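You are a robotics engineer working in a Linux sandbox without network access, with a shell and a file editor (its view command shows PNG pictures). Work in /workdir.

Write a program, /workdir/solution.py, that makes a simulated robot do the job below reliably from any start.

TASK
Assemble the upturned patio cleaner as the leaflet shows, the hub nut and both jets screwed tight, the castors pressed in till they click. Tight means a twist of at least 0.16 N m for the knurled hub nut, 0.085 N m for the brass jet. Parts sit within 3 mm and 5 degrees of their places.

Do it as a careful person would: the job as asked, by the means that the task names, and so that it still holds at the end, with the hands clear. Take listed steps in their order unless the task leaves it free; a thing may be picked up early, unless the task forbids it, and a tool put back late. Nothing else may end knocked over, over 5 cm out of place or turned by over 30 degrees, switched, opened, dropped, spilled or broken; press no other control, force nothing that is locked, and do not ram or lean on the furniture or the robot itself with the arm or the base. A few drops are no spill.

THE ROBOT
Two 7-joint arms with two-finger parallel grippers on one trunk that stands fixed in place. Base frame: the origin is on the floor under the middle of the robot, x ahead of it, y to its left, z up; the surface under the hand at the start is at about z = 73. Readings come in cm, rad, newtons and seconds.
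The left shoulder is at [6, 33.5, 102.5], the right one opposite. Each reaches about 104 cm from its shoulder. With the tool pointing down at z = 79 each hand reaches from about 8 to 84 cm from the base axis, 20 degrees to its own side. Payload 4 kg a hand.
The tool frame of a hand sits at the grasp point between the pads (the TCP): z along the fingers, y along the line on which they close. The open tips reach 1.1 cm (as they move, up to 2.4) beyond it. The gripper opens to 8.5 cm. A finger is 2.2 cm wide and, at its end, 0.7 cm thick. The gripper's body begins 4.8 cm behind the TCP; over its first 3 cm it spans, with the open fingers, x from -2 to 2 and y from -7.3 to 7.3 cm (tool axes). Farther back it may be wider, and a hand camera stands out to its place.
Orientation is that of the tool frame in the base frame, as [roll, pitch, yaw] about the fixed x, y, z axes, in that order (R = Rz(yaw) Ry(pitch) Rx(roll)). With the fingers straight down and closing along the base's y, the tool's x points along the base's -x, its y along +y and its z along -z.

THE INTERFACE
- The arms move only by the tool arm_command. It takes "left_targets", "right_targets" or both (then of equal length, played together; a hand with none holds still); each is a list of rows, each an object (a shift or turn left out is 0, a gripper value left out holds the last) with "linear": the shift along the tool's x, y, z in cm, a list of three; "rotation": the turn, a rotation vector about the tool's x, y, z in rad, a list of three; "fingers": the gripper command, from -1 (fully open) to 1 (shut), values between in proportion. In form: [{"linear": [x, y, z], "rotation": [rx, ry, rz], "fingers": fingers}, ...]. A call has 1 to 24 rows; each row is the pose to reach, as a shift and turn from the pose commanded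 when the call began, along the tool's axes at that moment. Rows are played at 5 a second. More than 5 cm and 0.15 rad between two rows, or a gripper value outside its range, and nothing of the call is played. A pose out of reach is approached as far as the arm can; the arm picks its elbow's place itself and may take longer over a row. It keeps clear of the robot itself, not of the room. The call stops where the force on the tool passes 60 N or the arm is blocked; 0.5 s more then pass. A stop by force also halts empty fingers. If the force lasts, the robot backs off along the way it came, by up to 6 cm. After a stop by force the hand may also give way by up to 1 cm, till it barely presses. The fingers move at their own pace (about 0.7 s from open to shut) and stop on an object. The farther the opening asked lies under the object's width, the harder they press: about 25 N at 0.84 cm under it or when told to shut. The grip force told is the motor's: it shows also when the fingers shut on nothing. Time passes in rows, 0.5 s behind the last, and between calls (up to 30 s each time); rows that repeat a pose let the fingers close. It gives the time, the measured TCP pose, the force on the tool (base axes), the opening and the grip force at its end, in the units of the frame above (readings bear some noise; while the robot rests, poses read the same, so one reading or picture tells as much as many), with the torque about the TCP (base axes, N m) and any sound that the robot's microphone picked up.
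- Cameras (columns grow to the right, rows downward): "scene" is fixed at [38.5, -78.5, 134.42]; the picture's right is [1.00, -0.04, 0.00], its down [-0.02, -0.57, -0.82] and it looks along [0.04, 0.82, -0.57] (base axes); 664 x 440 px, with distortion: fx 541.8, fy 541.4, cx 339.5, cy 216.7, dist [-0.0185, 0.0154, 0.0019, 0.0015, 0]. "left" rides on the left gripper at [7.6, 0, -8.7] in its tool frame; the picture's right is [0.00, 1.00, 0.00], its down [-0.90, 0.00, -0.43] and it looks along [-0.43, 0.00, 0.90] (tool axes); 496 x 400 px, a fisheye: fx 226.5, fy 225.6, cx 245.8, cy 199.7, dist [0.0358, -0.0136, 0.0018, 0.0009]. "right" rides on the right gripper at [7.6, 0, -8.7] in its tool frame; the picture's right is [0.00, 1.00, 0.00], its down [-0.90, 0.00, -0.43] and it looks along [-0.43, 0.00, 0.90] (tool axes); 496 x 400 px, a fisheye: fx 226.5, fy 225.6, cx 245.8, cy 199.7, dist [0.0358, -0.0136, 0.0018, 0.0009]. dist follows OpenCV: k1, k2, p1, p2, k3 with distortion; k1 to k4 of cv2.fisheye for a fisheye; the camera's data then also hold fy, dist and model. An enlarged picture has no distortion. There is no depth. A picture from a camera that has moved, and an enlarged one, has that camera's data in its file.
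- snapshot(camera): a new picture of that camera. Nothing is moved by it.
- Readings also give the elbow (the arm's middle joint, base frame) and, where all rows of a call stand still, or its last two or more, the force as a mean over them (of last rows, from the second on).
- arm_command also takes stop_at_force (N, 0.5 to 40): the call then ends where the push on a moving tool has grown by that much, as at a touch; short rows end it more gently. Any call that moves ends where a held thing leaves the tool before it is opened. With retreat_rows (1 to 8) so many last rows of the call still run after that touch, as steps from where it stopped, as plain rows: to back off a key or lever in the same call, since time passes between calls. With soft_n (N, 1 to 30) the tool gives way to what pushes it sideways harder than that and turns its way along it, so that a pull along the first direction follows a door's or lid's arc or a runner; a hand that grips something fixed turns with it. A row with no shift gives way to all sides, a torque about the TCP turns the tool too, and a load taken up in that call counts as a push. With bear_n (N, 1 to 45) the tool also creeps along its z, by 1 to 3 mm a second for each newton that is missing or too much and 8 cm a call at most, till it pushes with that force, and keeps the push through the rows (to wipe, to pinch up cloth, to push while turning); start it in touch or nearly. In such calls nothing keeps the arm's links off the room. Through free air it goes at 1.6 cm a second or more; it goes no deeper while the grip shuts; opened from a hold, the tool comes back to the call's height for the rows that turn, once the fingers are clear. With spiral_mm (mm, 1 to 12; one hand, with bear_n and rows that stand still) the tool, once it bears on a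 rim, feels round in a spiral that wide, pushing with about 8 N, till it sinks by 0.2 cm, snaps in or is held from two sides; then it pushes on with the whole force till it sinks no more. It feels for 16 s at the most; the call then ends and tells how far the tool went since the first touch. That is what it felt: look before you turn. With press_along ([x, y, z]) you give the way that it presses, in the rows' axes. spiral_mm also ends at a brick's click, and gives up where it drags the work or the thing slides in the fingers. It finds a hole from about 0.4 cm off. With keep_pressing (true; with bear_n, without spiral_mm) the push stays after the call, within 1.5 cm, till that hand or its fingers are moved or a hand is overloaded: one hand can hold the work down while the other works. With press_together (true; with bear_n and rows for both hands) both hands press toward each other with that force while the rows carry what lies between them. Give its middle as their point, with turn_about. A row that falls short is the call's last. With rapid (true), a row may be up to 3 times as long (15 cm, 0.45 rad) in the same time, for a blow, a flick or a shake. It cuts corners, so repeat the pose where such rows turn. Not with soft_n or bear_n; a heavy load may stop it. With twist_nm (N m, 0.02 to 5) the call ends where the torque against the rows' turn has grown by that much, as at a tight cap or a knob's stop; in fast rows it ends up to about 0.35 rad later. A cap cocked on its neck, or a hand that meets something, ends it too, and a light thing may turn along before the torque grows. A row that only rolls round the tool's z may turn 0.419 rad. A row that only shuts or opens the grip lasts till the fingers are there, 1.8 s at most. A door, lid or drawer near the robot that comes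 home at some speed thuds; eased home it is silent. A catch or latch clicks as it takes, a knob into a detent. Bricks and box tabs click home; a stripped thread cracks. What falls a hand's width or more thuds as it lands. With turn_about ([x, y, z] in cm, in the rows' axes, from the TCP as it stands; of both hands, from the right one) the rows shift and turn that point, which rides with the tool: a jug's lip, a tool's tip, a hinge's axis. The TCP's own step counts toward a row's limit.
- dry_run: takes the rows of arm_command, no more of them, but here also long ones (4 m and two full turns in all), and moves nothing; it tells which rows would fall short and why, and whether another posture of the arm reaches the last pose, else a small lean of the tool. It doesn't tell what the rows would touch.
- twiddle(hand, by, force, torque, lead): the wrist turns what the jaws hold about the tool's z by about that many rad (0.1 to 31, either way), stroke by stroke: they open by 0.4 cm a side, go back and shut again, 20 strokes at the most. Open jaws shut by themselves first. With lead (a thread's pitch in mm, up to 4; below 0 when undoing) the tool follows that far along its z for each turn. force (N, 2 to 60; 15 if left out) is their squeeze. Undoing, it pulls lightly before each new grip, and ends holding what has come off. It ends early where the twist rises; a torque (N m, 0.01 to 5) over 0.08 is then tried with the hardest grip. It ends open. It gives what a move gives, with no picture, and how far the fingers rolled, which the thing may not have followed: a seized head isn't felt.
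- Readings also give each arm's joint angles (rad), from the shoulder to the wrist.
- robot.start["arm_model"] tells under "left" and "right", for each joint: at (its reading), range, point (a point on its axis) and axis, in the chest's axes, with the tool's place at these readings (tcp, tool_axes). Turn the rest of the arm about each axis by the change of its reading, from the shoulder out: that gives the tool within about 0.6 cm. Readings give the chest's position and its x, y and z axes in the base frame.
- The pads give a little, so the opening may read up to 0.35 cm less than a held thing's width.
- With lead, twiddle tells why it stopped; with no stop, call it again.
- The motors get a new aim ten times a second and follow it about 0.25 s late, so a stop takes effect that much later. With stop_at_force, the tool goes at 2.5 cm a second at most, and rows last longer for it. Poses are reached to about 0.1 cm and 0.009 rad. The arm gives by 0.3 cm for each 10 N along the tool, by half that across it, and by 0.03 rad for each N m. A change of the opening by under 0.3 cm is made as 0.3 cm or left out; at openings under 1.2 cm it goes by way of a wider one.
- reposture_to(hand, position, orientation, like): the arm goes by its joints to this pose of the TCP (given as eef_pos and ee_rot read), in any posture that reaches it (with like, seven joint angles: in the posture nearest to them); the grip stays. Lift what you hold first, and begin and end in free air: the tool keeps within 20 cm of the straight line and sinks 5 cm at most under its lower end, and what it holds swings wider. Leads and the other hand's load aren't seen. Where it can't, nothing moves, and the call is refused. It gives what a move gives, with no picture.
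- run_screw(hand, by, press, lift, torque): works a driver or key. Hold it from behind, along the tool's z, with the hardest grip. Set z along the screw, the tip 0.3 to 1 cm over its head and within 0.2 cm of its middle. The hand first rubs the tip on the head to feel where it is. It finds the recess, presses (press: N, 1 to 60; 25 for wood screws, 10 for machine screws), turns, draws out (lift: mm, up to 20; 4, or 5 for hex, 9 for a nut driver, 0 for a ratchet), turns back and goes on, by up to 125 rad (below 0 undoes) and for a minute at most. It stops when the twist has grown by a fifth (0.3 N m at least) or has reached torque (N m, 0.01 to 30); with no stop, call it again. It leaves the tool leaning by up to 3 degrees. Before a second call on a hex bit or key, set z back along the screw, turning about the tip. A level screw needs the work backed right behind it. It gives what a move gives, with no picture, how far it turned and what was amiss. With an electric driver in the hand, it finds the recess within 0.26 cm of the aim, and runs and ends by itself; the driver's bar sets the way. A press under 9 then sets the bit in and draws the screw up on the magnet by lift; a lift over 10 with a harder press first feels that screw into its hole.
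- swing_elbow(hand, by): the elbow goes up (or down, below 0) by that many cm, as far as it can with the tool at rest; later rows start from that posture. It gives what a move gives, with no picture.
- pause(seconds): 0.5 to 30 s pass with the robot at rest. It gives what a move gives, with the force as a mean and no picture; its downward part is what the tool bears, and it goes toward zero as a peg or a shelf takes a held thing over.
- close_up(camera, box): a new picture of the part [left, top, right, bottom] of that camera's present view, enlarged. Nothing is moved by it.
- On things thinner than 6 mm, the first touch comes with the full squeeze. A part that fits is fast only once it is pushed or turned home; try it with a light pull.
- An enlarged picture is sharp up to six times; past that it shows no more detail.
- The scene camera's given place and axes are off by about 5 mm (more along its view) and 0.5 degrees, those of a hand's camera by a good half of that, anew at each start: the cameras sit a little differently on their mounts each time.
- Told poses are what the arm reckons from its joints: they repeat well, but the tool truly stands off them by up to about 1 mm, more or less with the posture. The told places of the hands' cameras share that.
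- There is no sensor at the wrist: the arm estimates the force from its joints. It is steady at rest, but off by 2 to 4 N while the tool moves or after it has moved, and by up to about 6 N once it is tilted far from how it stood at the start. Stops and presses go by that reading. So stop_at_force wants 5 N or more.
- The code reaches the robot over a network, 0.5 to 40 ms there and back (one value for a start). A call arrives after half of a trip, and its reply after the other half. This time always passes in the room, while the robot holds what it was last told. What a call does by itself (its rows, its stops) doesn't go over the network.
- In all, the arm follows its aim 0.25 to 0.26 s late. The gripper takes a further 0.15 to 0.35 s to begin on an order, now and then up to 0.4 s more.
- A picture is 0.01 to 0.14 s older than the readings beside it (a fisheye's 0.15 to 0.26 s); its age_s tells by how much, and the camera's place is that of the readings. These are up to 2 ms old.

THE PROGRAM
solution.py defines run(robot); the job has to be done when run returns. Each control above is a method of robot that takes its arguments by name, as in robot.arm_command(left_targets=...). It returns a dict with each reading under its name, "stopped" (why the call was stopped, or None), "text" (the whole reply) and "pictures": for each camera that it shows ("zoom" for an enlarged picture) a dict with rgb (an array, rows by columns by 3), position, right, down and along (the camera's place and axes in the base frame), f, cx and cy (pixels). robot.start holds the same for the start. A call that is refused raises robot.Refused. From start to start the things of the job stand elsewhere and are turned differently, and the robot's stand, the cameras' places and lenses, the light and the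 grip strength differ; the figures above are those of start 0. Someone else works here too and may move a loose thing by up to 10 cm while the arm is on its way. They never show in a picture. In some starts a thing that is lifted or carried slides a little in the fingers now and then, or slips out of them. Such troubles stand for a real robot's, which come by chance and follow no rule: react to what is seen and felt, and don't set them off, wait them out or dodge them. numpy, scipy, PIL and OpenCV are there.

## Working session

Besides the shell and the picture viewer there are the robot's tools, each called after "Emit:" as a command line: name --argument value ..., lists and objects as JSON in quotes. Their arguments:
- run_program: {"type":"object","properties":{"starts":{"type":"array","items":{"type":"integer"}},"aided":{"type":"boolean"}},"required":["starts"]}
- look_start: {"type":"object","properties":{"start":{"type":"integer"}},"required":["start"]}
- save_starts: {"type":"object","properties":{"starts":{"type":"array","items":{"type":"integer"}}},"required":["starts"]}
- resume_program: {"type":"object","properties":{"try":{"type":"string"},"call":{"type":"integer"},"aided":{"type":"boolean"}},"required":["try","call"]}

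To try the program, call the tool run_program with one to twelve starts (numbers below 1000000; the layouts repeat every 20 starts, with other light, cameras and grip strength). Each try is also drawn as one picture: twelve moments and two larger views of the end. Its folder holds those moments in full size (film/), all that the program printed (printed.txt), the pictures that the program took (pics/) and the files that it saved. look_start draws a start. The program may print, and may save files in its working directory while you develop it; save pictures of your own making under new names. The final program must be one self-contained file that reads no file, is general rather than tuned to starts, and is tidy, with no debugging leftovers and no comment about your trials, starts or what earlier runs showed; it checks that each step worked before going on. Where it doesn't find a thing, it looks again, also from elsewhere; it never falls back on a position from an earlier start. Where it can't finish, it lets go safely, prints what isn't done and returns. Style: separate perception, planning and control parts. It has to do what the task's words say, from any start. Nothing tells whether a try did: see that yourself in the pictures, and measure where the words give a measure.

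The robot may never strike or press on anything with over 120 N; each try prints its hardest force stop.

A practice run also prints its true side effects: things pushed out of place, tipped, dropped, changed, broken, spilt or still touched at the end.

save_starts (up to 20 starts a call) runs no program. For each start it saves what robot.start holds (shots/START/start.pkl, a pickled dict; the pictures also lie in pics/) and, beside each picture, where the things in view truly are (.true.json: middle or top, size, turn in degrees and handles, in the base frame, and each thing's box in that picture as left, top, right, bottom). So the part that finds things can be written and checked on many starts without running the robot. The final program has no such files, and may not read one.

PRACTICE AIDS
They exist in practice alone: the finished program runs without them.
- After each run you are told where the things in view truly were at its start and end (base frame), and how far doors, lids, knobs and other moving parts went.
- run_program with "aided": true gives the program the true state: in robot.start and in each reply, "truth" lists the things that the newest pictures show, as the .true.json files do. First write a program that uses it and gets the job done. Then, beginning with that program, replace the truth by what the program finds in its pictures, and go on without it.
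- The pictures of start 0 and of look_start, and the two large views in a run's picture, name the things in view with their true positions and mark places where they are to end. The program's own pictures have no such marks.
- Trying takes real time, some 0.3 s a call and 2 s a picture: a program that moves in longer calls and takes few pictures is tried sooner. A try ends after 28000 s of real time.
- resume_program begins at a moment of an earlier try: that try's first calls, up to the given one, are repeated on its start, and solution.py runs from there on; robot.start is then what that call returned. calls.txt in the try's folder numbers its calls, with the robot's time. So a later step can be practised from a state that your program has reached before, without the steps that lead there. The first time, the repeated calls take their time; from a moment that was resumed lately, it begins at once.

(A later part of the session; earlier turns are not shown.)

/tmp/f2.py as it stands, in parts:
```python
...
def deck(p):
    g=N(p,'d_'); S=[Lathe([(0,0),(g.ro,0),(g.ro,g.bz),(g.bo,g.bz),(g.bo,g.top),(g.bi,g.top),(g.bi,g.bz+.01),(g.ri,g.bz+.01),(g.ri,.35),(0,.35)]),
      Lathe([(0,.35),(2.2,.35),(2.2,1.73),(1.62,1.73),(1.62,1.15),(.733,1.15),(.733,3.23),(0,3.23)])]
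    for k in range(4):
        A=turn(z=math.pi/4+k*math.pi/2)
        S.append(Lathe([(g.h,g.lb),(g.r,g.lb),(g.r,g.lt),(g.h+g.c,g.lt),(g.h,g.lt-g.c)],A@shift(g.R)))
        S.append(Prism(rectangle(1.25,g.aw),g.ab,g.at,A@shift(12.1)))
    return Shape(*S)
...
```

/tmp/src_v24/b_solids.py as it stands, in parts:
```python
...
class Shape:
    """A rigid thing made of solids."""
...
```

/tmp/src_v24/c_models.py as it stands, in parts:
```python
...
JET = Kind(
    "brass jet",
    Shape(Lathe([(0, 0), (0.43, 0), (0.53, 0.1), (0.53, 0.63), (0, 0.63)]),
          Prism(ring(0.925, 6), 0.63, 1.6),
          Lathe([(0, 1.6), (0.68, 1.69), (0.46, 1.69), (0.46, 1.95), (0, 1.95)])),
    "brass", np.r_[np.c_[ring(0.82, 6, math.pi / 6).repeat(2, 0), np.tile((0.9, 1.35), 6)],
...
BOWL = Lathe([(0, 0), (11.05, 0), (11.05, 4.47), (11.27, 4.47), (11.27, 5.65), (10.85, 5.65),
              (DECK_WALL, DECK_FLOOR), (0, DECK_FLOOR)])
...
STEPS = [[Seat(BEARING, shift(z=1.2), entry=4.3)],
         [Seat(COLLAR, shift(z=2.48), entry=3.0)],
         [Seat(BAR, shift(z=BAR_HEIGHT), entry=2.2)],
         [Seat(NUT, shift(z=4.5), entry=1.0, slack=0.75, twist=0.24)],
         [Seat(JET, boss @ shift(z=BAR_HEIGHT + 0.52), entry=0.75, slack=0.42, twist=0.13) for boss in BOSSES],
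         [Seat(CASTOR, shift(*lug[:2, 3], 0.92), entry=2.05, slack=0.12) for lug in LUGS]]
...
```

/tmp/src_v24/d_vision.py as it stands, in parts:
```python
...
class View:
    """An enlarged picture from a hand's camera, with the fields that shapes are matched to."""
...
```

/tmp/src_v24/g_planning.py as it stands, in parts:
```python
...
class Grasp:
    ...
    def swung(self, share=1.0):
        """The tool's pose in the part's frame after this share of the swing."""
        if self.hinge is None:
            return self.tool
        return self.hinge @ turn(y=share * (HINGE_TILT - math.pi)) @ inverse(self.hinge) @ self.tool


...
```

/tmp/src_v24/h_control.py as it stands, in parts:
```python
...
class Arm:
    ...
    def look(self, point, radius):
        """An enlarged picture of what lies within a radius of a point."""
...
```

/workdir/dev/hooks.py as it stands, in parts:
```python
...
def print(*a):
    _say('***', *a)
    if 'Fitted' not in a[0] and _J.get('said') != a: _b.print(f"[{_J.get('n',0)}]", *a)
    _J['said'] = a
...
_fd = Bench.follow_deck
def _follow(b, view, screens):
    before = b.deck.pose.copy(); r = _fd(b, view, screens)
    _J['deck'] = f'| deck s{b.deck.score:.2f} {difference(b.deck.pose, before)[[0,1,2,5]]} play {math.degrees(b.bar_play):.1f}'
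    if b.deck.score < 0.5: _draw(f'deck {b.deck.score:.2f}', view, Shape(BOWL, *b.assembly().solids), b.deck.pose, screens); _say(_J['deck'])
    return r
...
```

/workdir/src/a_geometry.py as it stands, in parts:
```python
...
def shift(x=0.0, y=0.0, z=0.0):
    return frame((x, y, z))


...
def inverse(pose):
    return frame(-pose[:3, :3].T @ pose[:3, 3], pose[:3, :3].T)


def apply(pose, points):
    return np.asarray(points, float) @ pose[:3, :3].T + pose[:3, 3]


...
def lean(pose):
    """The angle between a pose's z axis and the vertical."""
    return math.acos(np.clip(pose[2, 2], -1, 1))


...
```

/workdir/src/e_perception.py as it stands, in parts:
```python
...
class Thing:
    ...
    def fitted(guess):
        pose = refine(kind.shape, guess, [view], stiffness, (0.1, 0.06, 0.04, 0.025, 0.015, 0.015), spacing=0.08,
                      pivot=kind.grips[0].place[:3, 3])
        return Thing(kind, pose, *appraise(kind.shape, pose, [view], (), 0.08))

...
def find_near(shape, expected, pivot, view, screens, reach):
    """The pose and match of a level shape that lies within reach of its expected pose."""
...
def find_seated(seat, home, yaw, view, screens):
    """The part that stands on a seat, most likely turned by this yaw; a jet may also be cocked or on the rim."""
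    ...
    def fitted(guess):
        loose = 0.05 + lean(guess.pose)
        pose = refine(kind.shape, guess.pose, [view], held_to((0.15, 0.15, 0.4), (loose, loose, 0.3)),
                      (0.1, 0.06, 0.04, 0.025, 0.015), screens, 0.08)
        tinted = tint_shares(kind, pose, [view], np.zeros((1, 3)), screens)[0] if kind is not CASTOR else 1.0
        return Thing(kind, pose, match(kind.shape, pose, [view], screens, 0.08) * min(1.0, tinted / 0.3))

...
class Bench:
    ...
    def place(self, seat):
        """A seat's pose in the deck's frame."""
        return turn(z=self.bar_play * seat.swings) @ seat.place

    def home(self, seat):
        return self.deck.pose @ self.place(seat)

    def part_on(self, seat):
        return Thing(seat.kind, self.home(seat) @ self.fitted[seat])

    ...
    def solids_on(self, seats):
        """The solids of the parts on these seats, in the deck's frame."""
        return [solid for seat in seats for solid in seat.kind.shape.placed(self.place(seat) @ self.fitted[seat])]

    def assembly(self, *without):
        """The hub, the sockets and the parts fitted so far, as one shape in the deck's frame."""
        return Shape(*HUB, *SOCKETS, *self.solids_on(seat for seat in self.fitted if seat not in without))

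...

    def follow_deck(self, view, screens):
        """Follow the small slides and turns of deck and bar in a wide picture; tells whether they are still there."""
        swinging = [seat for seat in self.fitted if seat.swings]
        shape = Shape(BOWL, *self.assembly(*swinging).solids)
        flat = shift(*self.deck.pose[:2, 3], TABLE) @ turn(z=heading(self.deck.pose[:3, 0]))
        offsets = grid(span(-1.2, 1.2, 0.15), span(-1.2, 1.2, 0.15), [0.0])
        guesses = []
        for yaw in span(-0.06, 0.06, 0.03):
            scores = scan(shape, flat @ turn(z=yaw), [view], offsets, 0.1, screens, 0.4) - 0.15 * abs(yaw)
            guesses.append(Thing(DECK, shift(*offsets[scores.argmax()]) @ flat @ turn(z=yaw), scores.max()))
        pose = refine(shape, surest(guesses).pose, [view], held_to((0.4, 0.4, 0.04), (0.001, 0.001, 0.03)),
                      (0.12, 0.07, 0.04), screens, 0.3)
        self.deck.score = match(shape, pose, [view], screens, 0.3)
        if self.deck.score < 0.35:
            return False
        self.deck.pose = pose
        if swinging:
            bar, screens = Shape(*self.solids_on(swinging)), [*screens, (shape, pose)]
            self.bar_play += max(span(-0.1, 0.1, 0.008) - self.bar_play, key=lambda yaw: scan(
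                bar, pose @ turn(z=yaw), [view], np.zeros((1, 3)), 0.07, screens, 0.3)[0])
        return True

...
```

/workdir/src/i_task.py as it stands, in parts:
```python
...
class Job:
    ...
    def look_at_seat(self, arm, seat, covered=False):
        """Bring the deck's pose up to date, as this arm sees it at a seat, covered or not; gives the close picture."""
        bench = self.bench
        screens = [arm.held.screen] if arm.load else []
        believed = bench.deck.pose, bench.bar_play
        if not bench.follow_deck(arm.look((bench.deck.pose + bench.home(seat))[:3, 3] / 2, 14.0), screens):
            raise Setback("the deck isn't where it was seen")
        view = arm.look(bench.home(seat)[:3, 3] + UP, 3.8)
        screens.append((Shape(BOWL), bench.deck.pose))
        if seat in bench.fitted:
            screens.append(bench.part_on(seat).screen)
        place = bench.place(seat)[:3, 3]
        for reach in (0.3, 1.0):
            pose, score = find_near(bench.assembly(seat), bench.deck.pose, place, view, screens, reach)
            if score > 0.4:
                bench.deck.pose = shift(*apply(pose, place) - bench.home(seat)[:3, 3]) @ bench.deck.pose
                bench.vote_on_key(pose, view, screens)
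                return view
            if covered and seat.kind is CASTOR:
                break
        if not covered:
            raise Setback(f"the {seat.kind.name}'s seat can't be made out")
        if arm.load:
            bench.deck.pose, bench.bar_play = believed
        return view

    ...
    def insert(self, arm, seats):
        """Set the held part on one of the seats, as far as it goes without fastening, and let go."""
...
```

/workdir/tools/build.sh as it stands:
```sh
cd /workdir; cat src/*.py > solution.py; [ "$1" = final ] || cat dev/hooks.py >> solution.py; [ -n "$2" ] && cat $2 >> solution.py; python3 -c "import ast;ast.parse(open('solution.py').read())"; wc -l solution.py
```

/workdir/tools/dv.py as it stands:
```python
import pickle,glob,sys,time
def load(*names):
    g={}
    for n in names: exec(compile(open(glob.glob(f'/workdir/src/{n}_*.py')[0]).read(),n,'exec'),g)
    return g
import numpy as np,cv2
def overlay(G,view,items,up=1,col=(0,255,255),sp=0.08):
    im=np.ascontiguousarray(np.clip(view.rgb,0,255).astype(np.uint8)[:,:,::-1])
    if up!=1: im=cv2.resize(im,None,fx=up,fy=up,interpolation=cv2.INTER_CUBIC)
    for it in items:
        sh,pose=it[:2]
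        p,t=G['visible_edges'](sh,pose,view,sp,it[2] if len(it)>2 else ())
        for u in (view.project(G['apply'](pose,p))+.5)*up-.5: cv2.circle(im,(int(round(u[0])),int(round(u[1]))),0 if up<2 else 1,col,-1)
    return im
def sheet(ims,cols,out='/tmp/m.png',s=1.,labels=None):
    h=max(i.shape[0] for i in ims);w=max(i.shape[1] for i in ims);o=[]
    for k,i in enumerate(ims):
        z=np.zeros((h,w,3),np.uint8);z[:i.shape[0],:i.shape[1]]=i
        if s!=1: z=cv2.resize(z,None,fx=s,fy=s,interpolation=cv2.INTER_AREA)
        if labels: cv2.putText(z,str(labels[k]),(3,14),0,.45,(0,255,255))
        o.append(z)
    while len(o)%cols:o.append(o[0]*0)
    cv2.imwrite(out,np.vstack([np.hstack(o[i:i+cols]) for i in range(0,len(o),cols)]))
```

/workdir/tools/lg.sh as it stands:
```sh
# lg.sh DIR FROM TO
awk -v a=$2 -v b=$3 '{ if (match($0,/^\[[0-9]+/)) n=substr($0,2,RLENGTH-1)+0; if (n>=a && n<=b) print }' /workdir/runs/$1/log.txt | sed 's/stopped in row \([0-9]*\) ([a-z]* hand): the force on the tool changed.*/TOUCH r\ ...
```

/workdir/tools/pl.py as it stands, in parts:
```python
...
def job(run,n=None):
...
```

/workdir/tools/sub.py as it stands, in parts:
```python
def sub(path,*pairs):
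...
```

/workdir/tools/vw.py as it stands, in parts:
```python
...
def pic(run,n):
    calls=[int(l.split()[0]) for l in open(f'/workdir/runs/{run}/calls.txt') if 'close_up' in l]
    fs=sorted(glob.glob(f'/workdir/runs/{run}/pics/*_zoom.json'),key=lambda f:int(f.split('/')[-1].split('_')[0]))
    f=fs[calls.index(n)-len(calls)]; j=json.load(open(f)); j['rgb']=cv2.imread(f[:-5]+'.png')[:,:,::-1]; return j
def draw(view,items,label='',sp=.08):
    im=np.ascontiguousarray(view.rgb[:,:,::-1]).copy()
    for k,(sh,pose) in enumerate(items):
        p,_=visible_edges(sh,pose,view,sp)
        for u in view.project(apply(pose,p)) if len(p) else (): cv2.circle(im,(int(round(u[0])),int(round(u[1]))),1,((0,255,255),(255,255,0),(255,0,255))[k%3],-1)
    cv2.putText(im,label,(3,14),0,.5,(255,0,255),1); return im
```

```bash
cd /workdir && sh tools/lg.sh 039_start101 333 580 170 | grep -v "^ [a-z]" | head -40
```

```text
[333] TRUE brass jet [47.7 0.7 78.2] -3.0 tilt 2
[333] release [0.04 0.02 0.37] F [-1.4, 3.0, 5.5]
[334] TRUE brass jet [48.5 16.2 78.3] 177.0 tilt 0
[338] seat s0.75 [ 0.03 -0.05 -0.02 0. -0. -0.02] deckz 72.97 | deck s0.83 [-0.05 0.03 -0. -0. ] play -2.5
[338] stance brass jet [ 0.02 -0.01 0.62] lean 0.014 yaw 31 s0.78
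[346] seat s0.73 [-0. -0.03 0.04 -0. -0. 0. ] deckz 73.02 | deck s0.65 [ 0.03 0.09 -0. 0. ] play -2.5
[346] stance brass jet [-0. -0.02 0.48] lean 0.011 yaw 30 s0.81
[349] twiddle {'by': 7.0} [48.46, 16.21, 79.95] F [0.2, -2.6, -1.5] gap 2.45 fingers rolled: 6.999 | strokes: 3
[352] twiddle {'by': 7.0} [48.56, 16.17, 80.07] F [-0.7, -3.2, -0.9] gap 2.48 fingers rolled: 6.999 | strokes: 3
[355] TRUE brass jet [48.5 16.2 77.9] -180.0 tilt 0
[355] twiddle {'by': 7.0} [48.54, 16.32, 80.0] F [0.2, -1.5, -1.4] gap 2.48 fingers rolled: 4.346 | strokes: 4 | stopped: TIGHT
[356] twiddle {'by': 1.0} [48.58, 16.33, 80.0] F [0.2, -0.2, -0.3] gap 2.48 fingers rolled: 0.035 | strokes: 2 | stopped: TIGHT
[361] seat s0.66 [-0.01 -0.08 0.05 0. 0. -0.01] deckz 72.99 | deck s0.65 [ 0.08 -0.02 -0.06 -0. ] play -3.0
[361] stance brass jet [ 0.02 -0.01 0.19] lean 0.018 yaw 30 s0.88
[366] seat s0.78 [-0.02 0. 0.04 -0. -0. -0. ] deckz 73.01 | deck s0.67 [-0.02 0.02 -0.02 0. ] play -3.0
[369] TRUE brass jet [48. 0.6 77.9] 0.0 tilt 0
[375] seat s0.77 [-0.03 0. 0.05 -0. -0. -0. ] deckz 73.02 | deck s0.66 [ 0.05 0.02 -0.03 0. ] play -0.2
[375] *** Fitted: brass jet
```

```bash
cd /workdir && cat tools/vw.py | head -30; cat /tmp/t4.py; ls runs/038_start101/pics | head -4; head -3 runs/038_start101/calls.txt | cut -c1-150
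```

```text
import sys; sys.path.insert(0,'/workdir/tools')
from pl import *
import json,cv2
from dv import sheet
def pic(run,n):
    calls=[int(l.split()[0]) for l in open(f'/workdir/runs/{run}/calls.txt') if 'close_up' in l]
    fs=sorted(glob.glob(f'/workdir/runs/{run}/pics/*_zoom.json'),key=lambda f:int(f.split('/')[-1].split('_')[0]))
    f=fs[calls.index(n)-len(calls)]; j=json.load(open(f)); j['rgb']=cv2.imread(f[:-5]+'.png')[:,:,::-1]; return j
def draw(view,items,label='',sp=.08):
    im=np.ascontiguousarray(view.rgb[:,:,::-1]).copy()
    for k,(sh,pose) in enumerate(items):
        p,_=visible_edges(sh,pose,view,sp)
        for u in view.project(apply(pose,p)) if len(p) else (): cv2.circle(im,(int(round(u[0])),int(round(u[1]))),1,((0,255,255),(255,255,0),(255,0,255))[k%3],-1)
    cv2.putText(im,label,(3,14),0,.5,(255,0,255),1); return im
import sys; sys.path.insert(0,'/workdir/tools')
from sv import *
from vw import draw
run=sys.argv[1]; n=int(sys.argv[2]); kind=getattr(M,sys.argv[3]); at=np.array(eval(sys.argv[4]),float)
J=job(run,n); wide,close=survey_views(run,n,J); b=J.bench
screens=[t.screen for t in b.things if t not in b.loose]
ims=[]
for v in best_views(close,at,4):
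    G=sightings(kind,kind.rests,[v],[at],1.0)
    s=settle(kind,G[0].pose if G else shift(*at)@kind.rests[0],[v],screens)
    print(len(G),G and round(G[0].score,2),round(s.score,2),s.middle,np.array(appraise(kind.shape,s.pose,[v],screens,.07)),tint_shares(kind,s.pose,[v],np.zeros((1,3)),screens))
    u=v.project(s.middle).astype(int); im=draw(v,[(kind.shape,s.pose)]); m=np.dstack([v.tints[kind.tint]*255]*3)
    c=lambda x:cv2.resize(np.pad(x,((60,60),(60,60),(0,0)))[u[1]:u[1]+120,u[0]:u[0]+120],(300,300))
    ims.append(np.vstack([c(v.rgb[:,:,::-1]),c(m)]))
cv2.imwrite('/tmp/m.png',np.hstack(ims))
351_zoom.json
351_zoom.png
355_zoom.json
355_zoom.png
1 3.5 s reposture_to
2 6.9 s reposture_to
3 11.3 s reposture_to
```

```bash
cd /workdir && cat > /tmp/t5.py <<'E'
import sys; sys.path.insert(0,'/workdir/tools')
from vw import *
ims=[]
for run,n,base,side,truth in [('037_start101',338,'037_start101',0,(48.5,16.2,78.4)),('037_start101',346,'037_start101',0,(48.5,16.2,78.4)),('037_start106',411,'037_start106',0,(52.8,15.9,78.5)),('034_start76',424,'034_start76',None,None),('038_start101',338,'037_start101',0,(48.2,16.2,78.4))]:
    J=job(base,66); b=J.bench
    num=lambda f:int(f.split('state')[-1][:-4])
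    d=pickle.load(open(max((f for f in glob.glob(f'runs/{base}/state*.pkl') if num(f)<n),key=num),'rb'))
    S=[s for st in STEPS for s in st]; b.fitted={S[i]:p for i,p in d['fitted'].items()}; b.bar_play=d['play']; b.deck.pose=d['things'][0][1]
    if run[:3]=='038':
        calls=[int(l.split()[0]) for l in open(f'runs/{run}/calls.txt') if 'close_up' in l]
    j=pic(run,n); w=pic(run,n-1); arm=J.arms[0 if side is None else side]
    seat=[s for s in STEPS[4] if s not in b.fitted][0]
    view=View(j,arm.mount,[],arm.gains); b.follow_deck(View(w,arm.mount,[],arm.gains),[])
    b.fitted[seat]=shift(z=.42); screens=[(Shape(BOWL),b.deck.pose),b.part_on(seat).screen]; place=b.place(seat)[:3,3]
    for reach in (.3,1.):
        pose,score=find_near(b.assembly(seat),b.deck.pose,place,view,screens,reach)
        print(run,n,'seat',reach,round(score,2),apply(pose,place)-b.home(seat)[:3,3])
        if score>.4: b.deck.pose=shift(*apply(pose,place)-b.home(seat)[:3,3])@b.deck.pose; break
    t=time.time(); seen=find_seated(seat,b.home(seat),0,view,[(Shape(BOWL,*b.assembly(seat).solids),b.deck.pose)])
    st=inverse(b.home(seat))@seen.pose; print('   ',st[:3,3],f'lean {lean(st):.2f} s{seen.score:.2f} {time.time()-t:.1f}s',seen.middle,truth)
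    ims.append(cv2.resize(draw(view,[(JET.shape,seen.pose),(b.assembly(seat),b.deck.pose)],f'{run} {n}',.15),(330,330)))
cv2.imwrite('/tmp/m.png',np.hstack(ims))
E
python3 /tmp/t5.py
```

```text
037_start101 338 seat 0.3 0.53 [ 0.03 -0.01  0.01]
    [ 0.39 -0.79  0.69] lean 0.27 s0.73 0.6s [48.44 16.42 78.42] (48.5, 16.2, 78.4)
037_start101 346 seat 0.3 0.34 [ 0.04 -0.01  0.04]
037_start101 346 seat 1.0 0.34 [ 0.04 -0.01  0.03]
    [-0.05 -0.81  0.72] lean 0.01 s0.81 0.5s [48.48 16.24 78.49] (48.5, 16.2, 78.4)
037_start106 411 seat 0.3 0.67 [0.14 0.01 0.03]
    [-0.39  0.68  0.7 ] lean 0.02 s0.76 0.5s [52.73 15.79 78.41] (52.8, 15.9, 78.5)
034_start76 424 seat 0.3 0.33 [0.04 0.16 0.  ]
034_start76 424 seat 1.0 0.33 [0.04 0.16 0.01]
    [-0.05 -0.48  1.39] lean 0.02 s0.79 0.6s [53.8  10.98 79.24] None
038_start101 338 seat 0.3 0.66 [ 0.03 -0.04 -0.02]
    [-0.1  -0.39  0.7 ] lean 0.53 s0.83 0.6s [47.83 16.25 78.3 ] (48.2, 16.2, 78.4)
```

View /tmp/m.png

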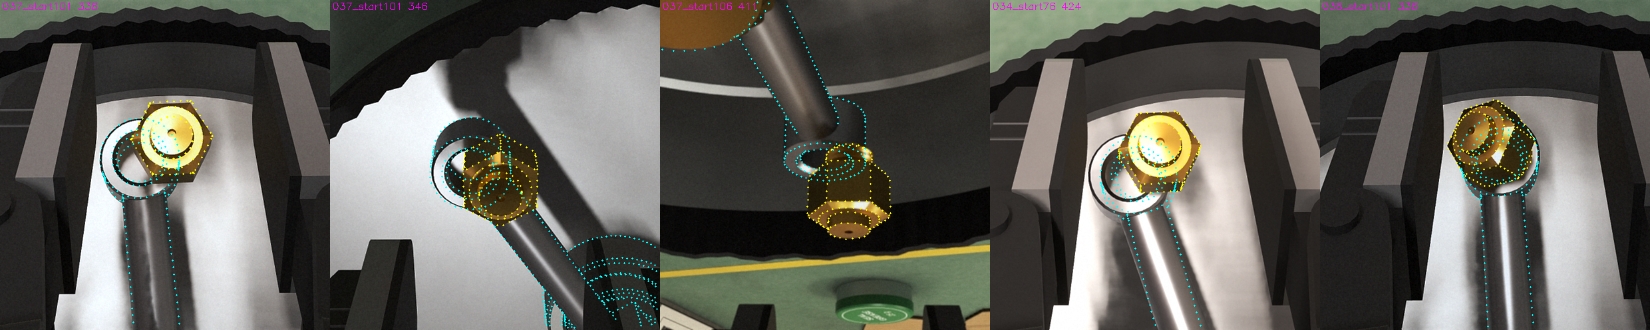

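```bash
cd /workdir && python3 - <<'E'
import sys,re; sys.path.insert(0,'tools')
from sub import sub
sub('e','''    def follow_deck(self, view, screens):
        """Follow the small slides and turns of deck and bar in a wide picture; tells whether they are still there."""
''','''    def follow_deck(self, view, screens, doubtful=()):
        """Follow the small slides and turns of deck and bar in a wide picture; tells whether they are still there.

        The parts on the doubtful seats have no say in how far the bar has swung.
        """
''','''            bar, screens = Shape(*self.solids_on(swinging)), [*screens, (shape, pose)]
''','''            bar = Shape(*self.solids_on(seat for seat in swinging if seat not in doubtful))
            screens = [*screens, (shape, pose)]
''')
sub('i','''        if not bench.follow_deck(arm.look((bench.deck.pose + bench.home(seat))[:3, 3] / 2, 14.0), screens):
''','''        wide = arm.look((bench.deck.pose + bench.home(seat))[:3, 3] / 2, 14.0)
        if not bench.follow_deck(wide, screens, doubtful=[seat] if seat.kind is JET else []):
''')
s=open('dev/hooks.py').read()
s=s.replace("def _follow(b, view, screens):","def _follow(b, view, screens, **k):").replace("r = _fd(b, view, screens)","r = _fd(b, view, screens, **k)")
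open('dev/hooks.py','w').write(s)
E
cat src/g_planning.py
```

```text
HOVER = 9.5
CLOSE_LOOK = 3.0
PAD_CLEARANCE = 0.09
WRIST = 31.0
DEAD_END = 12.0
SLIDE_LENGTHS = (0.5, 0.8, 1.05, 1.3, 1.8, 3.2)
EYE = (7.6, 0.0, -8.7)
LEANING_TILTS = (0.0, -0.25, 0.25, -0.5, 0.5)
HINGE_TILT = 0.6
TURNING_TILTS = (0.0, -0.3, 0.3, -0.61, 0.61, -0.785, 0.785, -0.96, 0.96)


@dataclasses.dataclass(eq=False)
class Goal:
    """A pose to leave a part in: on a seat, or on the table if there is none."""

    pose: np.ndarray
    seat: Seat = None
    cost: float = 0.0


@dataclasses.dataclass(eq=False)
class Grasp:
    """The tool's pose in a part's frame, the part's width there, and how much wider the fingers open.

    A part with a hinge, a frame in its own, swings on the pads about that frame's y till it is the other way up.
    """

    tool: np.ndarray
    width: float
    cost: float = 0.0
    spare: float = 1.4
    hinge: np.ndarray = None

    def swung(self, share=1.0):
        """The tool's pose in the part's frame after this share of the swing."""
        if self.hinge is None:
            return self.tool
        return self.hinge @ turn(y=share * (HINGE_TILT - math.pi)) @ inverse(self.hinge) @ self.tool


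@dataclasses.dataclass(eq=False)
class Move:
    arm: object
    part: Thing
    grasp: Grasp
    goal: Goal
    cost: float


@dataclasses.dataclass(eq=False)
class Slide(Move):
    """A move along the ground: the fingers go a level approach, press, pinch or push the part, and go a stroke."""

    manner: str
    approach: np.ndarray
    stroke: np.ndarray


def trailing_yaw(deck):
    """The castors' yaw in the deck's frame: along the bar, wheels to the right as in the leaflet."""
    return 0.0 if deck.pose[1, 0] > 0 else math.pi


def seat_goals(bench, seats):
    goals = []
    for seat in seats:
        for index, yaw in enumerate(yaws(2 if seat.kind is BAR else 24)):
            pose = bench.home(seat) @ turn(z=trailing_yaw(bench.deck)) @ yaw
            goals.append(Goal(pose, seat, 0.3 if seat.kind is CASTOR and index else 0.0))
    return goals


def deepest(axes, offsets, width, floors):
    """For pads shifted across the tool by each offset: how far their tips may reach along it.

    axes is the tool's frame in the part's; floors lists poses of the part, each with a height to stay above.
    """
    depths = np.full(len(offsets), np.inf)
    for pose, floor in floors:
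        across, closing, along, height = (pose @ axes)[2]
        room = height + across * offsets - abs(across) * PAD_HALF_WIDTH - abs(closing) * (width / 2 + 1.0) - floor
        depths = np.minimum(depths, room / max(-along, 0.01))
    return depths


def pad_place(grip, axes, floors):
    """Where across and along the fingers the pads cover most of a grip's faces, and how well."""
    offsets = span(-1.0, 1.0, 0.05)
    places = np.c_[offsets, 0 * offsets, np.minimum(deepest(axes, offsets, grip.width, floors), 1.6)]
    half_x, half_z = grip.patch
    faces = apply(inverse(axes) @ grip.place, grid(np.linspace(-half_x, half_x, 5), [0.0],
                                                   np.linspace(-half_z, half_z, 5)))
    inside = np.minimum(PAD_HALF_WIDTH - abs(faces[:, 0] - places[:, :1]), places[:, 2:] - faces[:, 2])
    cover = np.clip(inside + 0.1, 0, 0.7).mean(1) / 0.7 - 0.03 * abs(offsets)
    return places[cover.argmax()], cover.max()


def firm_grasps(part, goal, floors):
    """The ways to hold a part by its kind's grips, as it lies and in the goal's attitude."""
    turning = likeness(part.pose, goal) < 0.9
    for grip, side in itertools.product(part.kind.grips, (1, -1)):
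        across = side * (part.pose @ grip.place)[:3, 1]
        if max(abs(across[2]), abs((goal @ grip.place)[2, 1])) > (0.4 if len(part.kind.grips) == 1 else 0.15):
            continue
        down = unit(across * across[2] - UP)
        upright = frame(apply(part.pose, grip.place[:3, 3]), np.c_[np.cross(across, down), across, down])
        for tilt in TURNING_TILTS if turning else LEANING_TILTS:
            axes = inverse(part.pose) @ upright @ turn(y=tilt)
            if (goal @ axes)[2, 2] < -0.5:
                place, cover = pad_place(grip, axes, floors)
                if cover > 0.15:
                    yield Grasp(axes @ shift(*place) @ shift(z=-tip_depth(grip.width)), grip.width,
                                2 * (1 - cover) + 2 * (not turning) * tilt ** 2)


def makeshift_grasps(part, goal, floors, least_hold=0.3):
    """The ways to pinch a part between any two opposite spots, good for carrying it to a better place."""
    cloud = part.kind.shape.cloud
    cloud = cloud[::len(cloud) // 2500 + 1]
    lengthwise = heading(part.pose[:3, 0 if part.kind is BAR or abs(part.pose[2, 2]) > 0.7 else 2])
    for yaw, tilt in itertools.product(lengthwise + np.arange(12) * math.pi / 12, (0.0, -0.3, 0.3, -0.6, 0.6)):
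        axes = inverse(part.pose) @ pointing_down(part.middle, yaw) @ turn(y=tilt)
        if (goal @ axes)[2, 2] > -0.5:
            continue
        x, y, z = apply(inverse(axes), cloud).T
        offsets = span(max(x.min() - 0.6, -4.2), min(x.max() + 0.6, 4.2), max(0.3, np.ptp(x) / 20))
        for offset, depth in zip(offsets, np.minimum(deepest(axes, offsets, 3.0, floors), z.min() + 3.3)):
            inside = np.minimum(PAD_HALF_WIDTH - abs(x - offset), depth - z)
            between = np.flatnonzero(inside > -0.25)
            if len(between) < 10:
                continue
            low, high = y[between].min(), y[between].max()
            touches = [between[abs(y[between] - side) < 0.05] for side in (low, high)]
            hold = min(np.percentile(inside[touch], 60) for touch in touches)
            skew = math.dist(*((x[touch].mean(), z[touch].mean()) for touch in touches)) / (high - low + 0.01)
            if hold > least_hold and skew < 0.3 and 0.7 < high - low < 6.2:
                tool = axes @ shift(offset, (low + high) / 2, depth - tip_depth(high - low))
                cost = 0.8 + 2 * max(0.7 - hold, 0) + 3 * skew + 0.1 * abs(offset) + tilt ** 2
                yield from (Grasp(tool @ side, high - low, cost) for side in yaws(2))


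def hinged_grasps(floors):
    """The ways to hold an upturned bar by one boss, with the hand leaning away from the rest of it."""
    for grip, side in itertools.product(BOSS_GRIPS, yaws(2)):
        axes = grip.place @ turn(y=-HINGE_TILT) @ side
        place, cover = pad_place(grip, axes, floors)
        if cover > 0.15:
            yield Grasp(axes @ shift(*place) @ shift(z=-tip_depth(grip.width)), grip.width, 1 - cover, hinge=grip.place)


def pinches(part, ground):
    """The ways to pinch a part where there is little room, if only with the pads' edges."""
    for grasp in makeshift_grasps(part, part.pose, [(part.pose, ground + PAD_CLEARANCE)], least_hold=0.0):
        yield dataclasses.replace(grasp, spare=0.7)


def presses(part):
    """The ways to set the shut fingers on a part's top, as grasps of no width."""
    cloud = apply(part.pose, part.kind.shape.cloud)
    top = cloud[cloud[:, 2] > cloud[:, 2].max() - 0.12]
    for spot in top[np.unique(np.round(top[:, :2] / 0.7), axis=0, return_index=True)[1]][:24]:
        for yaw, offset in itertools.product(np.arange(16) * math.pi / 8, (0.0, -0.8, 0.8)):
            tool = pointing_down(spot + tip_depth(0.0) * UP, yaw) @ shift(offset)
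            cost = 0.3 * abs(offset) + min(0.3 * part.away(tool[:3, 3]), 1.0)
            yield Grasp(inverse(part.pose) @ tool, 0.0, cost, spare=0.0)


def pushes(part, ground, ahead):
    """The ways to set the shut fingers, or one open finger, at a part's back, leaning to reach under things."""
    back = ((apply(part.pose, part.kind.shape.cloud) - part.middle) @ ahead).min()
    for (gap, tilt), side in itertools.product(((0.0, 0.0), (0.0, 0.3), (OPEN, 0.45), (OPEN, 0.6)), yaws(2)):
        tool = pointing_down((*part.middle[:2], ground), heading(ahead)) @ turn(y=-tilt) @ side
        tool = tool @ turn(z=QUARTER * (gap > 0))
        tips = grid((-PAD_HALF_WIDTH, PAD_HALF_WIDTH), (-gap / 2, gap / 2), [tip_depth(gap)]) @ tool[:3, :3].T
        height = 0.2 + 0.7 * math.sin(tilt) * (gap > 0)
        step = (back - np.sort(tips @ ahead)[1 if gap else -1]) * ahead + (height - tips[:, 2].min()) * UP
        yield Grasp(inverse(part.pose) @ shift(*step) @ tool, gap, 1.0 + tilt, spare=0.0)


def grasps(part, ground, goal):
    """The ways to hold a part that keep the pads clear where it lies and at the goal."""
    floors = [(part.pose, ground + PAD_CLEARANCE), (goal.pose, TABLE + PAD_CLEARANCE)]
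    if goal.seat:
        return list(firm_grasps(part, goal.pose, [*floors, (np.eye(4), part.kind.keep_off)]))
    if part.kind is BAR and likeness(part.pose, goal.pose) < -0.5:
        return list(hinged_grasps(floors[:1]))
    return [*firm_grasps(part, goal.pose, floors), *makeshift_grasps(part, goal.pose, floors)]


def tipped(kind, pose, angle):
    """A part's pose on the table after it is tipped toward its nearest rest by up to this angle."""
    rest = max(kind.rests, key=lambda rest: likeness(rest, pose))
    spin = rotation_vector(swing(pose[:3, :3] @ rest[2, :3], UP))
    middle = shift(*apply(pose, kind.middle))
    pose = middle @ turn(*unit(spin) * min(angle, np.linalg.norm(spin))) @ inverse(middle) @ pose
    return raised(pose, TABLE - Thing(kind, pose).bottom)


def fallen(kind, pose):
    """The part as it will lie when it is let go in this pose."""
    nearly = 0.5 < max(likeness(rest, pose) for rest in kind.rests) < 0.98
    return Thing(kind, tipped(kind, pose, math.pi) if nearly else pose)


def descent(pose, tool, hinge):
    """The tool's poses on the way down to a part's pose on the table.

    A hanging bar is lowered in an arc about its far end, which is drawn along a little so that it can't jam.
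    """
    if hinge is None:
        return [raised(pose @ tool, height) for height in (HOVER, 1.5)]
    pivot = shift(*(pose @ hinge)[:3, 3])
    along = unit((pose - pivot)[:3, 3] * (1, 1, 0))
    return [shift(*BAR_SWING * (1.2 * (1 - math.cos(angle)) * along + 0.97 * math.sin(angle) * UP)) @ pivot
            @ turn(*min(angle, 1.3) * np.cross(along, UP)) @ inverse(pivot) @ pose @ tool
            for angle in span(0.09, QUARTER, 0.25)[::-1]]


def resting_poses(part):
    """The poses to lay a part down in: usual ones or half way there, or tipped that way, or else as it lies."""
    kind = part.kind
    best = max(likeness(rest, part.pose) for rest in kind.rests)
    poses = [rest for rest in kind.rests if likeness(rest, part.pose) > best - 1e-6]
    if best < -0.5 and kind is not BAR:
        poses = [fall for fall in kind.falls if abs(likeness(fall, part.pose)) < 0.3]
    if poses:
        yield all_round(poses[0], 12)
    for angle in (0.0,) if best < -0.5 else (0.7, 0.0) if best < 0.9 else ():
        yield all_round(shift(*-part.middle[:2], -TABLE) @ tipped(kind, part.pose, angle), 12)


class Relief:
    """Heights over the table of what a hand has to keep off."""

    def __init__(self, things, clutter, spared=()):
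        self.points = np.vstack([np.zeros((0, 3)), *(apply(thing.pose, thing.kind.shape.cloud) for thing in things)])
        heights = np.zeros(MAP_SIZE, np.float32)
        np.maximum.at(heights, map_cells(self.points), (self.points[:, 2] - TABLE).astype(np.float32))
        self.everything = cv2.dilate(np.maximum(heights, clutter), disc(1.0 / MAP_CELL))
        for point, radius in spared:
            cv2.circle(heights, tuple(int(cell) for cell in map_cells(point))[::-1], round(radius / MAP_CELL), 0.0, -1)
        self.bare = heights
        self.tight = cv2.dilate(heights, disc(0.2 / MAP_CELL))
        self.roomy = cv2.dilate(heights, disc(0.8 / MAP_CELL))
        self.clutter = cv2.dilate(clutter, disc(0.4 / MAP_CELL))

    def undersides(self):
        """How far down things reach toward the table or the deck's floor; zero where there are none."""
        points = self.points[self.points[:, 2] > TABLE + DECK_FLOOR + 0.1]
        heights = np.full(MAP_SIZE, 99.0, np.float32)
        np.minimum.at(heights, map_cells(points), (points[:, 2] - TABLE).astype(np.float32))
        return cv2.erode(heights, disc(0.3 / MAP_CELL)) * (heights < 99.0)

    def covers(self, part):
        """Whether something hangs over a part, so that it can't be lifted."""
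        points = apply(part.pose, part.kind.shape.cloud)
        return self.undersides[map_cells(points)].max() > points[:, 2].max() - TABLE - 0.1

    def cost(self, points, ducking=False):
        """Infinite if these points are in or, unless ducking, under something, else more the less room they have."""
        cells, heights = map_cells(points), points[:, 2] - TABLE
        if ducking:
            heights = np.where(heights < self.undersides[cells], np.inf, heights)
        tight, roomy, clutter = ((layer[cells] - heights).max()
                                 for layer in (self.bare if ducking else self.tight, self.roomy, self.clutter))
        return math.inf if tight > -0.02 else 1.5 * min(max(roomy, 0), 1) + 2.0 * min(max(clutter, 0), 4)

    def room(self):
        """The level distances from all that stands higher than the deck's floor."""
        free = np.maximum(self.tight, self.clutter) < DECK_FLOOR + 0.1
        return cv2.distanceTransform(free.astype(np.uint8), cv2.DIST_L2, 5) * MAP_CELL

    def blocking(self, starts, ends):
        """How far something stands up into each of these lines of sight."""
        points = starts + span(0.05, 0.6, 0.025)[:, None, None] * (ends - starts)
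        return np.clip((self.tight[map_cells(points)] + TABLE - points[..., 2]).max(0), 0, 2)

    def headroom(self, points):
        return (points[..., 2] - TABLE - self.everything[map_cells(points)]).min()


def spread(poses, points):
    """The points as carried by each of the poses."""
    return points @ poses[:, :3, :3].transpose(0, 2, 1) + poses[:, None, :3, 3]


def in_line(tools, pose):
    """Which of the tool poses lie about straight above or below this one."""
    cosines = ((tools[:, :3, :3] * pose[:3, :3]).sum((1, 2)) - 1) / 2
    return (np.hypot(*(tools[:, :2, 3] - pose[:2, 3]).T) < 1.5) & (cosines > math.cos(0.14))


class Planner:
    """Chooses arms, grasps and ways for one state of the bench."""

    def __init__(self, bench, without=None, seats=()):
        things = [thing for thing in bench.things if thing is not without]
        spared = [(bench.home(seat)[:3, 3], 1.3 if seat.kind is JET else 2.35) for seat in seats]
        self.bench = bench
        self.relief = Relief(things, bench.clutter)
        self.relief_round_seats = Relief(things, bench.clutter, spared) if spared else self.relief
        self.placings = {}

    def costs(self, arm, tools, widths, spare=0.0, at_seat=False):
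        """The cost of coming straight down to each of these tool poses; infinite where that can't be done."""
        tools, relief = np.array(tools), self.relief_round_seats if at_seat else self.relief
        costs = np.array([relief.cost(apply(tool, hand_points(round(width, 1), round(width + spare, 1))))
                          for tool, width in zip(tools, np.broadcast_to(widths, len(tools)))])
        wrists = tools[:, :3, 3] - WRIST * tools[:, :3, 2]
        costs[(wrists[:, 0] < 18) | (arm.sign * wrists[:, 1] < -36)] = np.inf
        free = np.flatnonzero(np.isfinite(costs))
        if len(free):
            above = shift(z=HOVER) @ tools[free]
            joints, margin = arm.kinematics.solve(above)
            margin = np.minimum(margin, arm.kinematics.solve(tools[free], joints)[1])
            eyes, tips = spread(tools[free], np.array([EYE, (0.0, 0.0, 1.8)])).swapaxes(0, 1)
            steepness = np.arccos(unit(eyes + HOVER * UP - tools[free, :3, 3])[:, 2])
            mishaps = sum(in_line(tools[free], pose) for pose in arm.mishaps)
            costs[free] += (np.where(margin < 0.12, np.inf, 3 * np.maximum(0.5 - margin, 0))
                            + 0.5 * (1 + tools[free, 2, 2]) + 0.6 * np.maximum(steepness - 0.6, 0)
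                            + 0.04 * abs(joints - arm.joints).sum(1) - 0.5 * in_line(tools[free], arm.pose)
                            + 0.01 * np.maximum(-arm.sign * wrists[free, 1], 0) + 1.0 * mishaps ** 2
                            + relief.blocking(tips, eyes + CLOSE_LOOK * UP))
        return costs

    def arc_costs(self, arm, ways):
        """The cost of following each of these rows of tool poses."""
        joints, margin = None, np.inf
        for poses in ways.swapaxes(0, 1):
            joints, reached = arm.kinematics.solve(poses, joints)
            margin = np.minimum(margin, reached)
        headroom = np.array([self.relief.headroom(spread(way[:-1], hand_points(2.0))) for way in ways])
        return np.where((margin > 0.15) & (headroom > 0.5), 3 * np.maximum(0.5 - margin, 0), np.inf)

    def placing(self, arm, grasp, goals):
        """The best goal for a part held in this grasp, and its cost."""
        tool = grasp.swung()
        key = (arm.side, (tool.round(2) + 0.0).tobytes(), id(goals))
        if key not in self.placings:
            tools = [raised(goal.pose @ tool, goal.seat.slack if goal.seat else 0.0) for goal in goals]
            costs = self.costs(arm, tools, grasp.width, 1.0, at_seat=goals[0].seat is not None)
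            costs += [goal.cost for goal in goals]
            if grasp.hinge is not None:
                costs += self.arc_costs(arm, np.array([descent(goal.pose, tool, grasp.hinge) for goal in goals]))
            self.placings[key] = (goals[costs.argmin()], costs.min(), goals)
        return self.placings[key][:2]

    def transfer(self, arms, part, goals):
        """The cheapest way to take a part to one of the goals in one go, or None."""
        if self.relief.covers(part):
            return None
        ground = part.bottom + 0.15 if self.bench.is_aloft(part) else self.bench.ground(part.middle)
        for height in (0.0, 0.5):
            move = self.cheapest(arms, part, grasps(part, ground + height, goals[0]), goals)
            if move:
                return move
        return None

    def cheapest(self, arms, part, options, goals):
        """The cheapest move with one of these grasps, or None."""
        moves = []
        for arm, (spare, extra) in itertools.product(arms if options else (), ((1.4, 0.0), (0.7, 0.7))):
            if any(move.cost < 1.5 + extra for move in moves if move.arm is arm):
                continue
            costs = self.costs(arm, [part.pose @ grasp.tool for grasp in options],
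                               [grasp.width for grasp in options], spare)
            costs += [grasp.cost + extra + 0.2 * arm.parked for grasp in options]
            for index in np.argsort(costs)[:6]:
                if np.isfinite(costs[index]):
                    goal, cost = self.placing(arm, options[index], goals)
                    grasp = dataclasses.replace(options[index], spare=spare)
                    moves.append(Move(arm, part, grasp, goal, costs[index] + cost))
        return min((move for move in moves if np.isfinite(move.cost)), key=lambda move: move.cost, default=None)

    def free_places(self, kind, poses, near):
        """Rounds of places on the table for a part, one in each of these poses, the roomiest and nearest first."""
        room = cv2.distanceTransform((self.relief.everything == 0).astype(np.uint8), cv2.DIST_L2, 5) * MAP_CELL
        spots = grid(span(26, 64, 1.0), span(-32, 36, 1.0), [TABLE])
        outline = kind.shape.cloud[::len(kind.shape.cloud) // 150]
        rooms = np.array([room[map_cells(spots[:, None] + apply(pose, outline))].min(1) for pose in poses])
        worths = np.where(rooms > 0.5, np.minimum(rooms, 4.0) - 0.05 * np.linalg.norm(spots - near, axis=1), -np.inf)
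        for _ in range(5):
            best = spots[worths.argmax(1)]
            yield [shift(*spot) @ pose for spot, pose, worth in zip(best, poses, worths.max(1)) if worth > -np.inf]
            worths[np.linalg.norm(spots - best[:, None], axis=2) < 10] = -np.inf

    def onward_cost(self, arms, part, goals):
        """The cost of going on to the goals from a stop, which is high where that takes another stop."""
        move = self.transfer(arms, part, goals)
        if move:
            return move.cost
        if part.kind is BAR and part.pose[2, 2] < -0.5:
            tools = [part.pose @ grasp.tool for grasp in hinged_grasps([(part.pose, TABLE + PAD_CLEARANCE)])]
            return DEAD_END + min(6.0, *(self.costs(arm, tools, BOSS_GRIPS[0].width, 1.4).min() for arm in arms))
        return DEAD_END

    def detour(self, arms, part, goals):
        """The cheapest way to put a part where it can better be taken to the goals from, with its choice of stops."""
        for poses in () if self.relief.covers(part) else resting_poses(part):
            stops, move = [], None
            for places in self.free_places(part.kind, poses, part.middle):
                stops = stops + [Goal(pose, cost=self.onward_cost(arms, fallen(part.kind, pose), goals))
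                                 for pose in places if not is_near(pose, part.pose, 2.0, 0.3)]
                move = self.transfer(arms, part, stops) if stops else None
                if move and move.cost < 8.0:
                    break
            if move:
                return move, stops
        return None, []

    def slides(self, arms, part, manner, options, approach, strokes):
        """The ways to slide a part, with the fingers set down in the best of these grasps, but an approach away."""
        def fingers(grasp):
            gaps = round(grasp.width, 1), round(grasp.width + grasp.spare, 1)
            return apply(part.pose @ grasp.tool, hand_points(*gaps))

        back = inverse(part.pose) @ shift(*-approach) @ part.pose
        options = [dataclasses.replace(grasp, tool=back @ grasp.tool) for grasp in options]
        ducking = manner != "press"
        ranks = [grasp.cost + self.relief.cost(fingers(grasp) + approach, ducking) for grasp in options]
        options = [options[index] for index in np.argsort(ranks)[:60] if np.isfinite(ranks[index])]
        for arm in arms if options else ():
            costs = self.costs(arm, [part.pose @ grasp.tool for grasp in options],
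                               [grasp.width for grasp in options], options[0].spare)
            costs += [grasp.cost + 3.0 * self.bench.vain_slides.count((part.kind, manner)) for grasp in options]
            for index, stroke in itertools.product(np.argsort(costs)[:min(8, np.isfinite(costs).sum())], strokes):
                sweep = sum(self.relief.cost(fingers(options[index]) + approach + share * stroke, ducking)
                            for share in (0.0, 0.35, 0.7, 1.0))
                yield Slide(arm, part, options[index], Goal(shift(*stroke) @ part.pose), costs[index] + 0.2 * sweep,
                            manner, approach, stroke)

    def free(self, arms, part):
        """The best way to slide a part that can't be taken toward the open, or None."""
        cloud = apply(part.pose, part.kind.shape.cloud[::len(part.kind.shape.cloud) // 150])

        def gain(stroke):
            rooms = self.relief.room[map_cells(cloud + np.multiply.outer((0.0, 0.5, 1.0), stroke[None]))]
            return np.where(rooms > 0, np.sqrt(rooms), -4.0).mean(1) @ (-3, 1, 2)

        rays = [[stroke for stroke in np.outer(SLIDE_LENGTHS, level(index * math.pi / 8)) if gain(stroke) > 0.3]
                for index in range(16)]
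        ground = self.bench.ground(part.middle)
        holds = list(pinches(part, ground))
        moves = list(self.slides(arms, part, "press", presses(part), np.zeros(3), sum(rays, [])))
        for strokes in filter(None, rays):
            ahead = unit(strokes[0])
            long_strokes = [stroke for stroke in strokes if stroke @ ahead > 1]
            moves += self.slides(arms, part, "pinch", holds, -ahead, long_strokes)
            for run_up in (0.4, 1.2):
                moves += self.slides(arms, part, "push", pushes(part, ground, ahead), run_up * ahead, strokes)
        flat_topped = abs(part.pose[2, 2]) > 0.95 and part.kind not in (JET, CASTOR)
        for move in moves:
            move.cost -= (2.0 if move.manner != "press" or flat_topped else 0.7) * gain(move.stroke)
        return min((move for move in moves if np.isfinite(move.cost)), key=lambda move: move.cost, default=None)

    def route(self, arm, target):
        """How far to rise before crossing to a pose, and the postures to cross through; None if out of reach."""
        points, best = arm.bulk, None
        for height in (0.0, 12.0, 17.0, 22.0, 28.0):
            rises = [max(0.0, TABLE + height - apply(pose, points)[:, 2].min()) for pose in (arm.pose, target)]
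            start, start_margin = arm.kinematics.solve([raised(arm.pose, rises[0])], arm.joints)
            end, end_margin = arm.kinematics.solve([raised(target, rises[1])])
            if start_margin[0] < -0.3 or end_margin[0] < 0:
                continue
            way = arm.kinematics.forward(np.linspace(start[0], end[0], 30))[0]
            headroom = self.relief.headroom(spread(way, points))
            ends = min(self.relief.headroom(apply(pose, points)) for pose in (arm.pose, target))
            if best is None or headroom > best[0] + 0.5:
                steps = max(1, math.ceil((abs(end - start)[0] / (0.7, 0.7, 0.7, 0.7, 0.7, 0.7, 1.7)).max()))
                best = headroom, rises, np.linspace(start[0], end[0], steps + 1)[1:]
            if headroom > min(2.0, ends - 0.3):
                break
        return best and best[1:]
```

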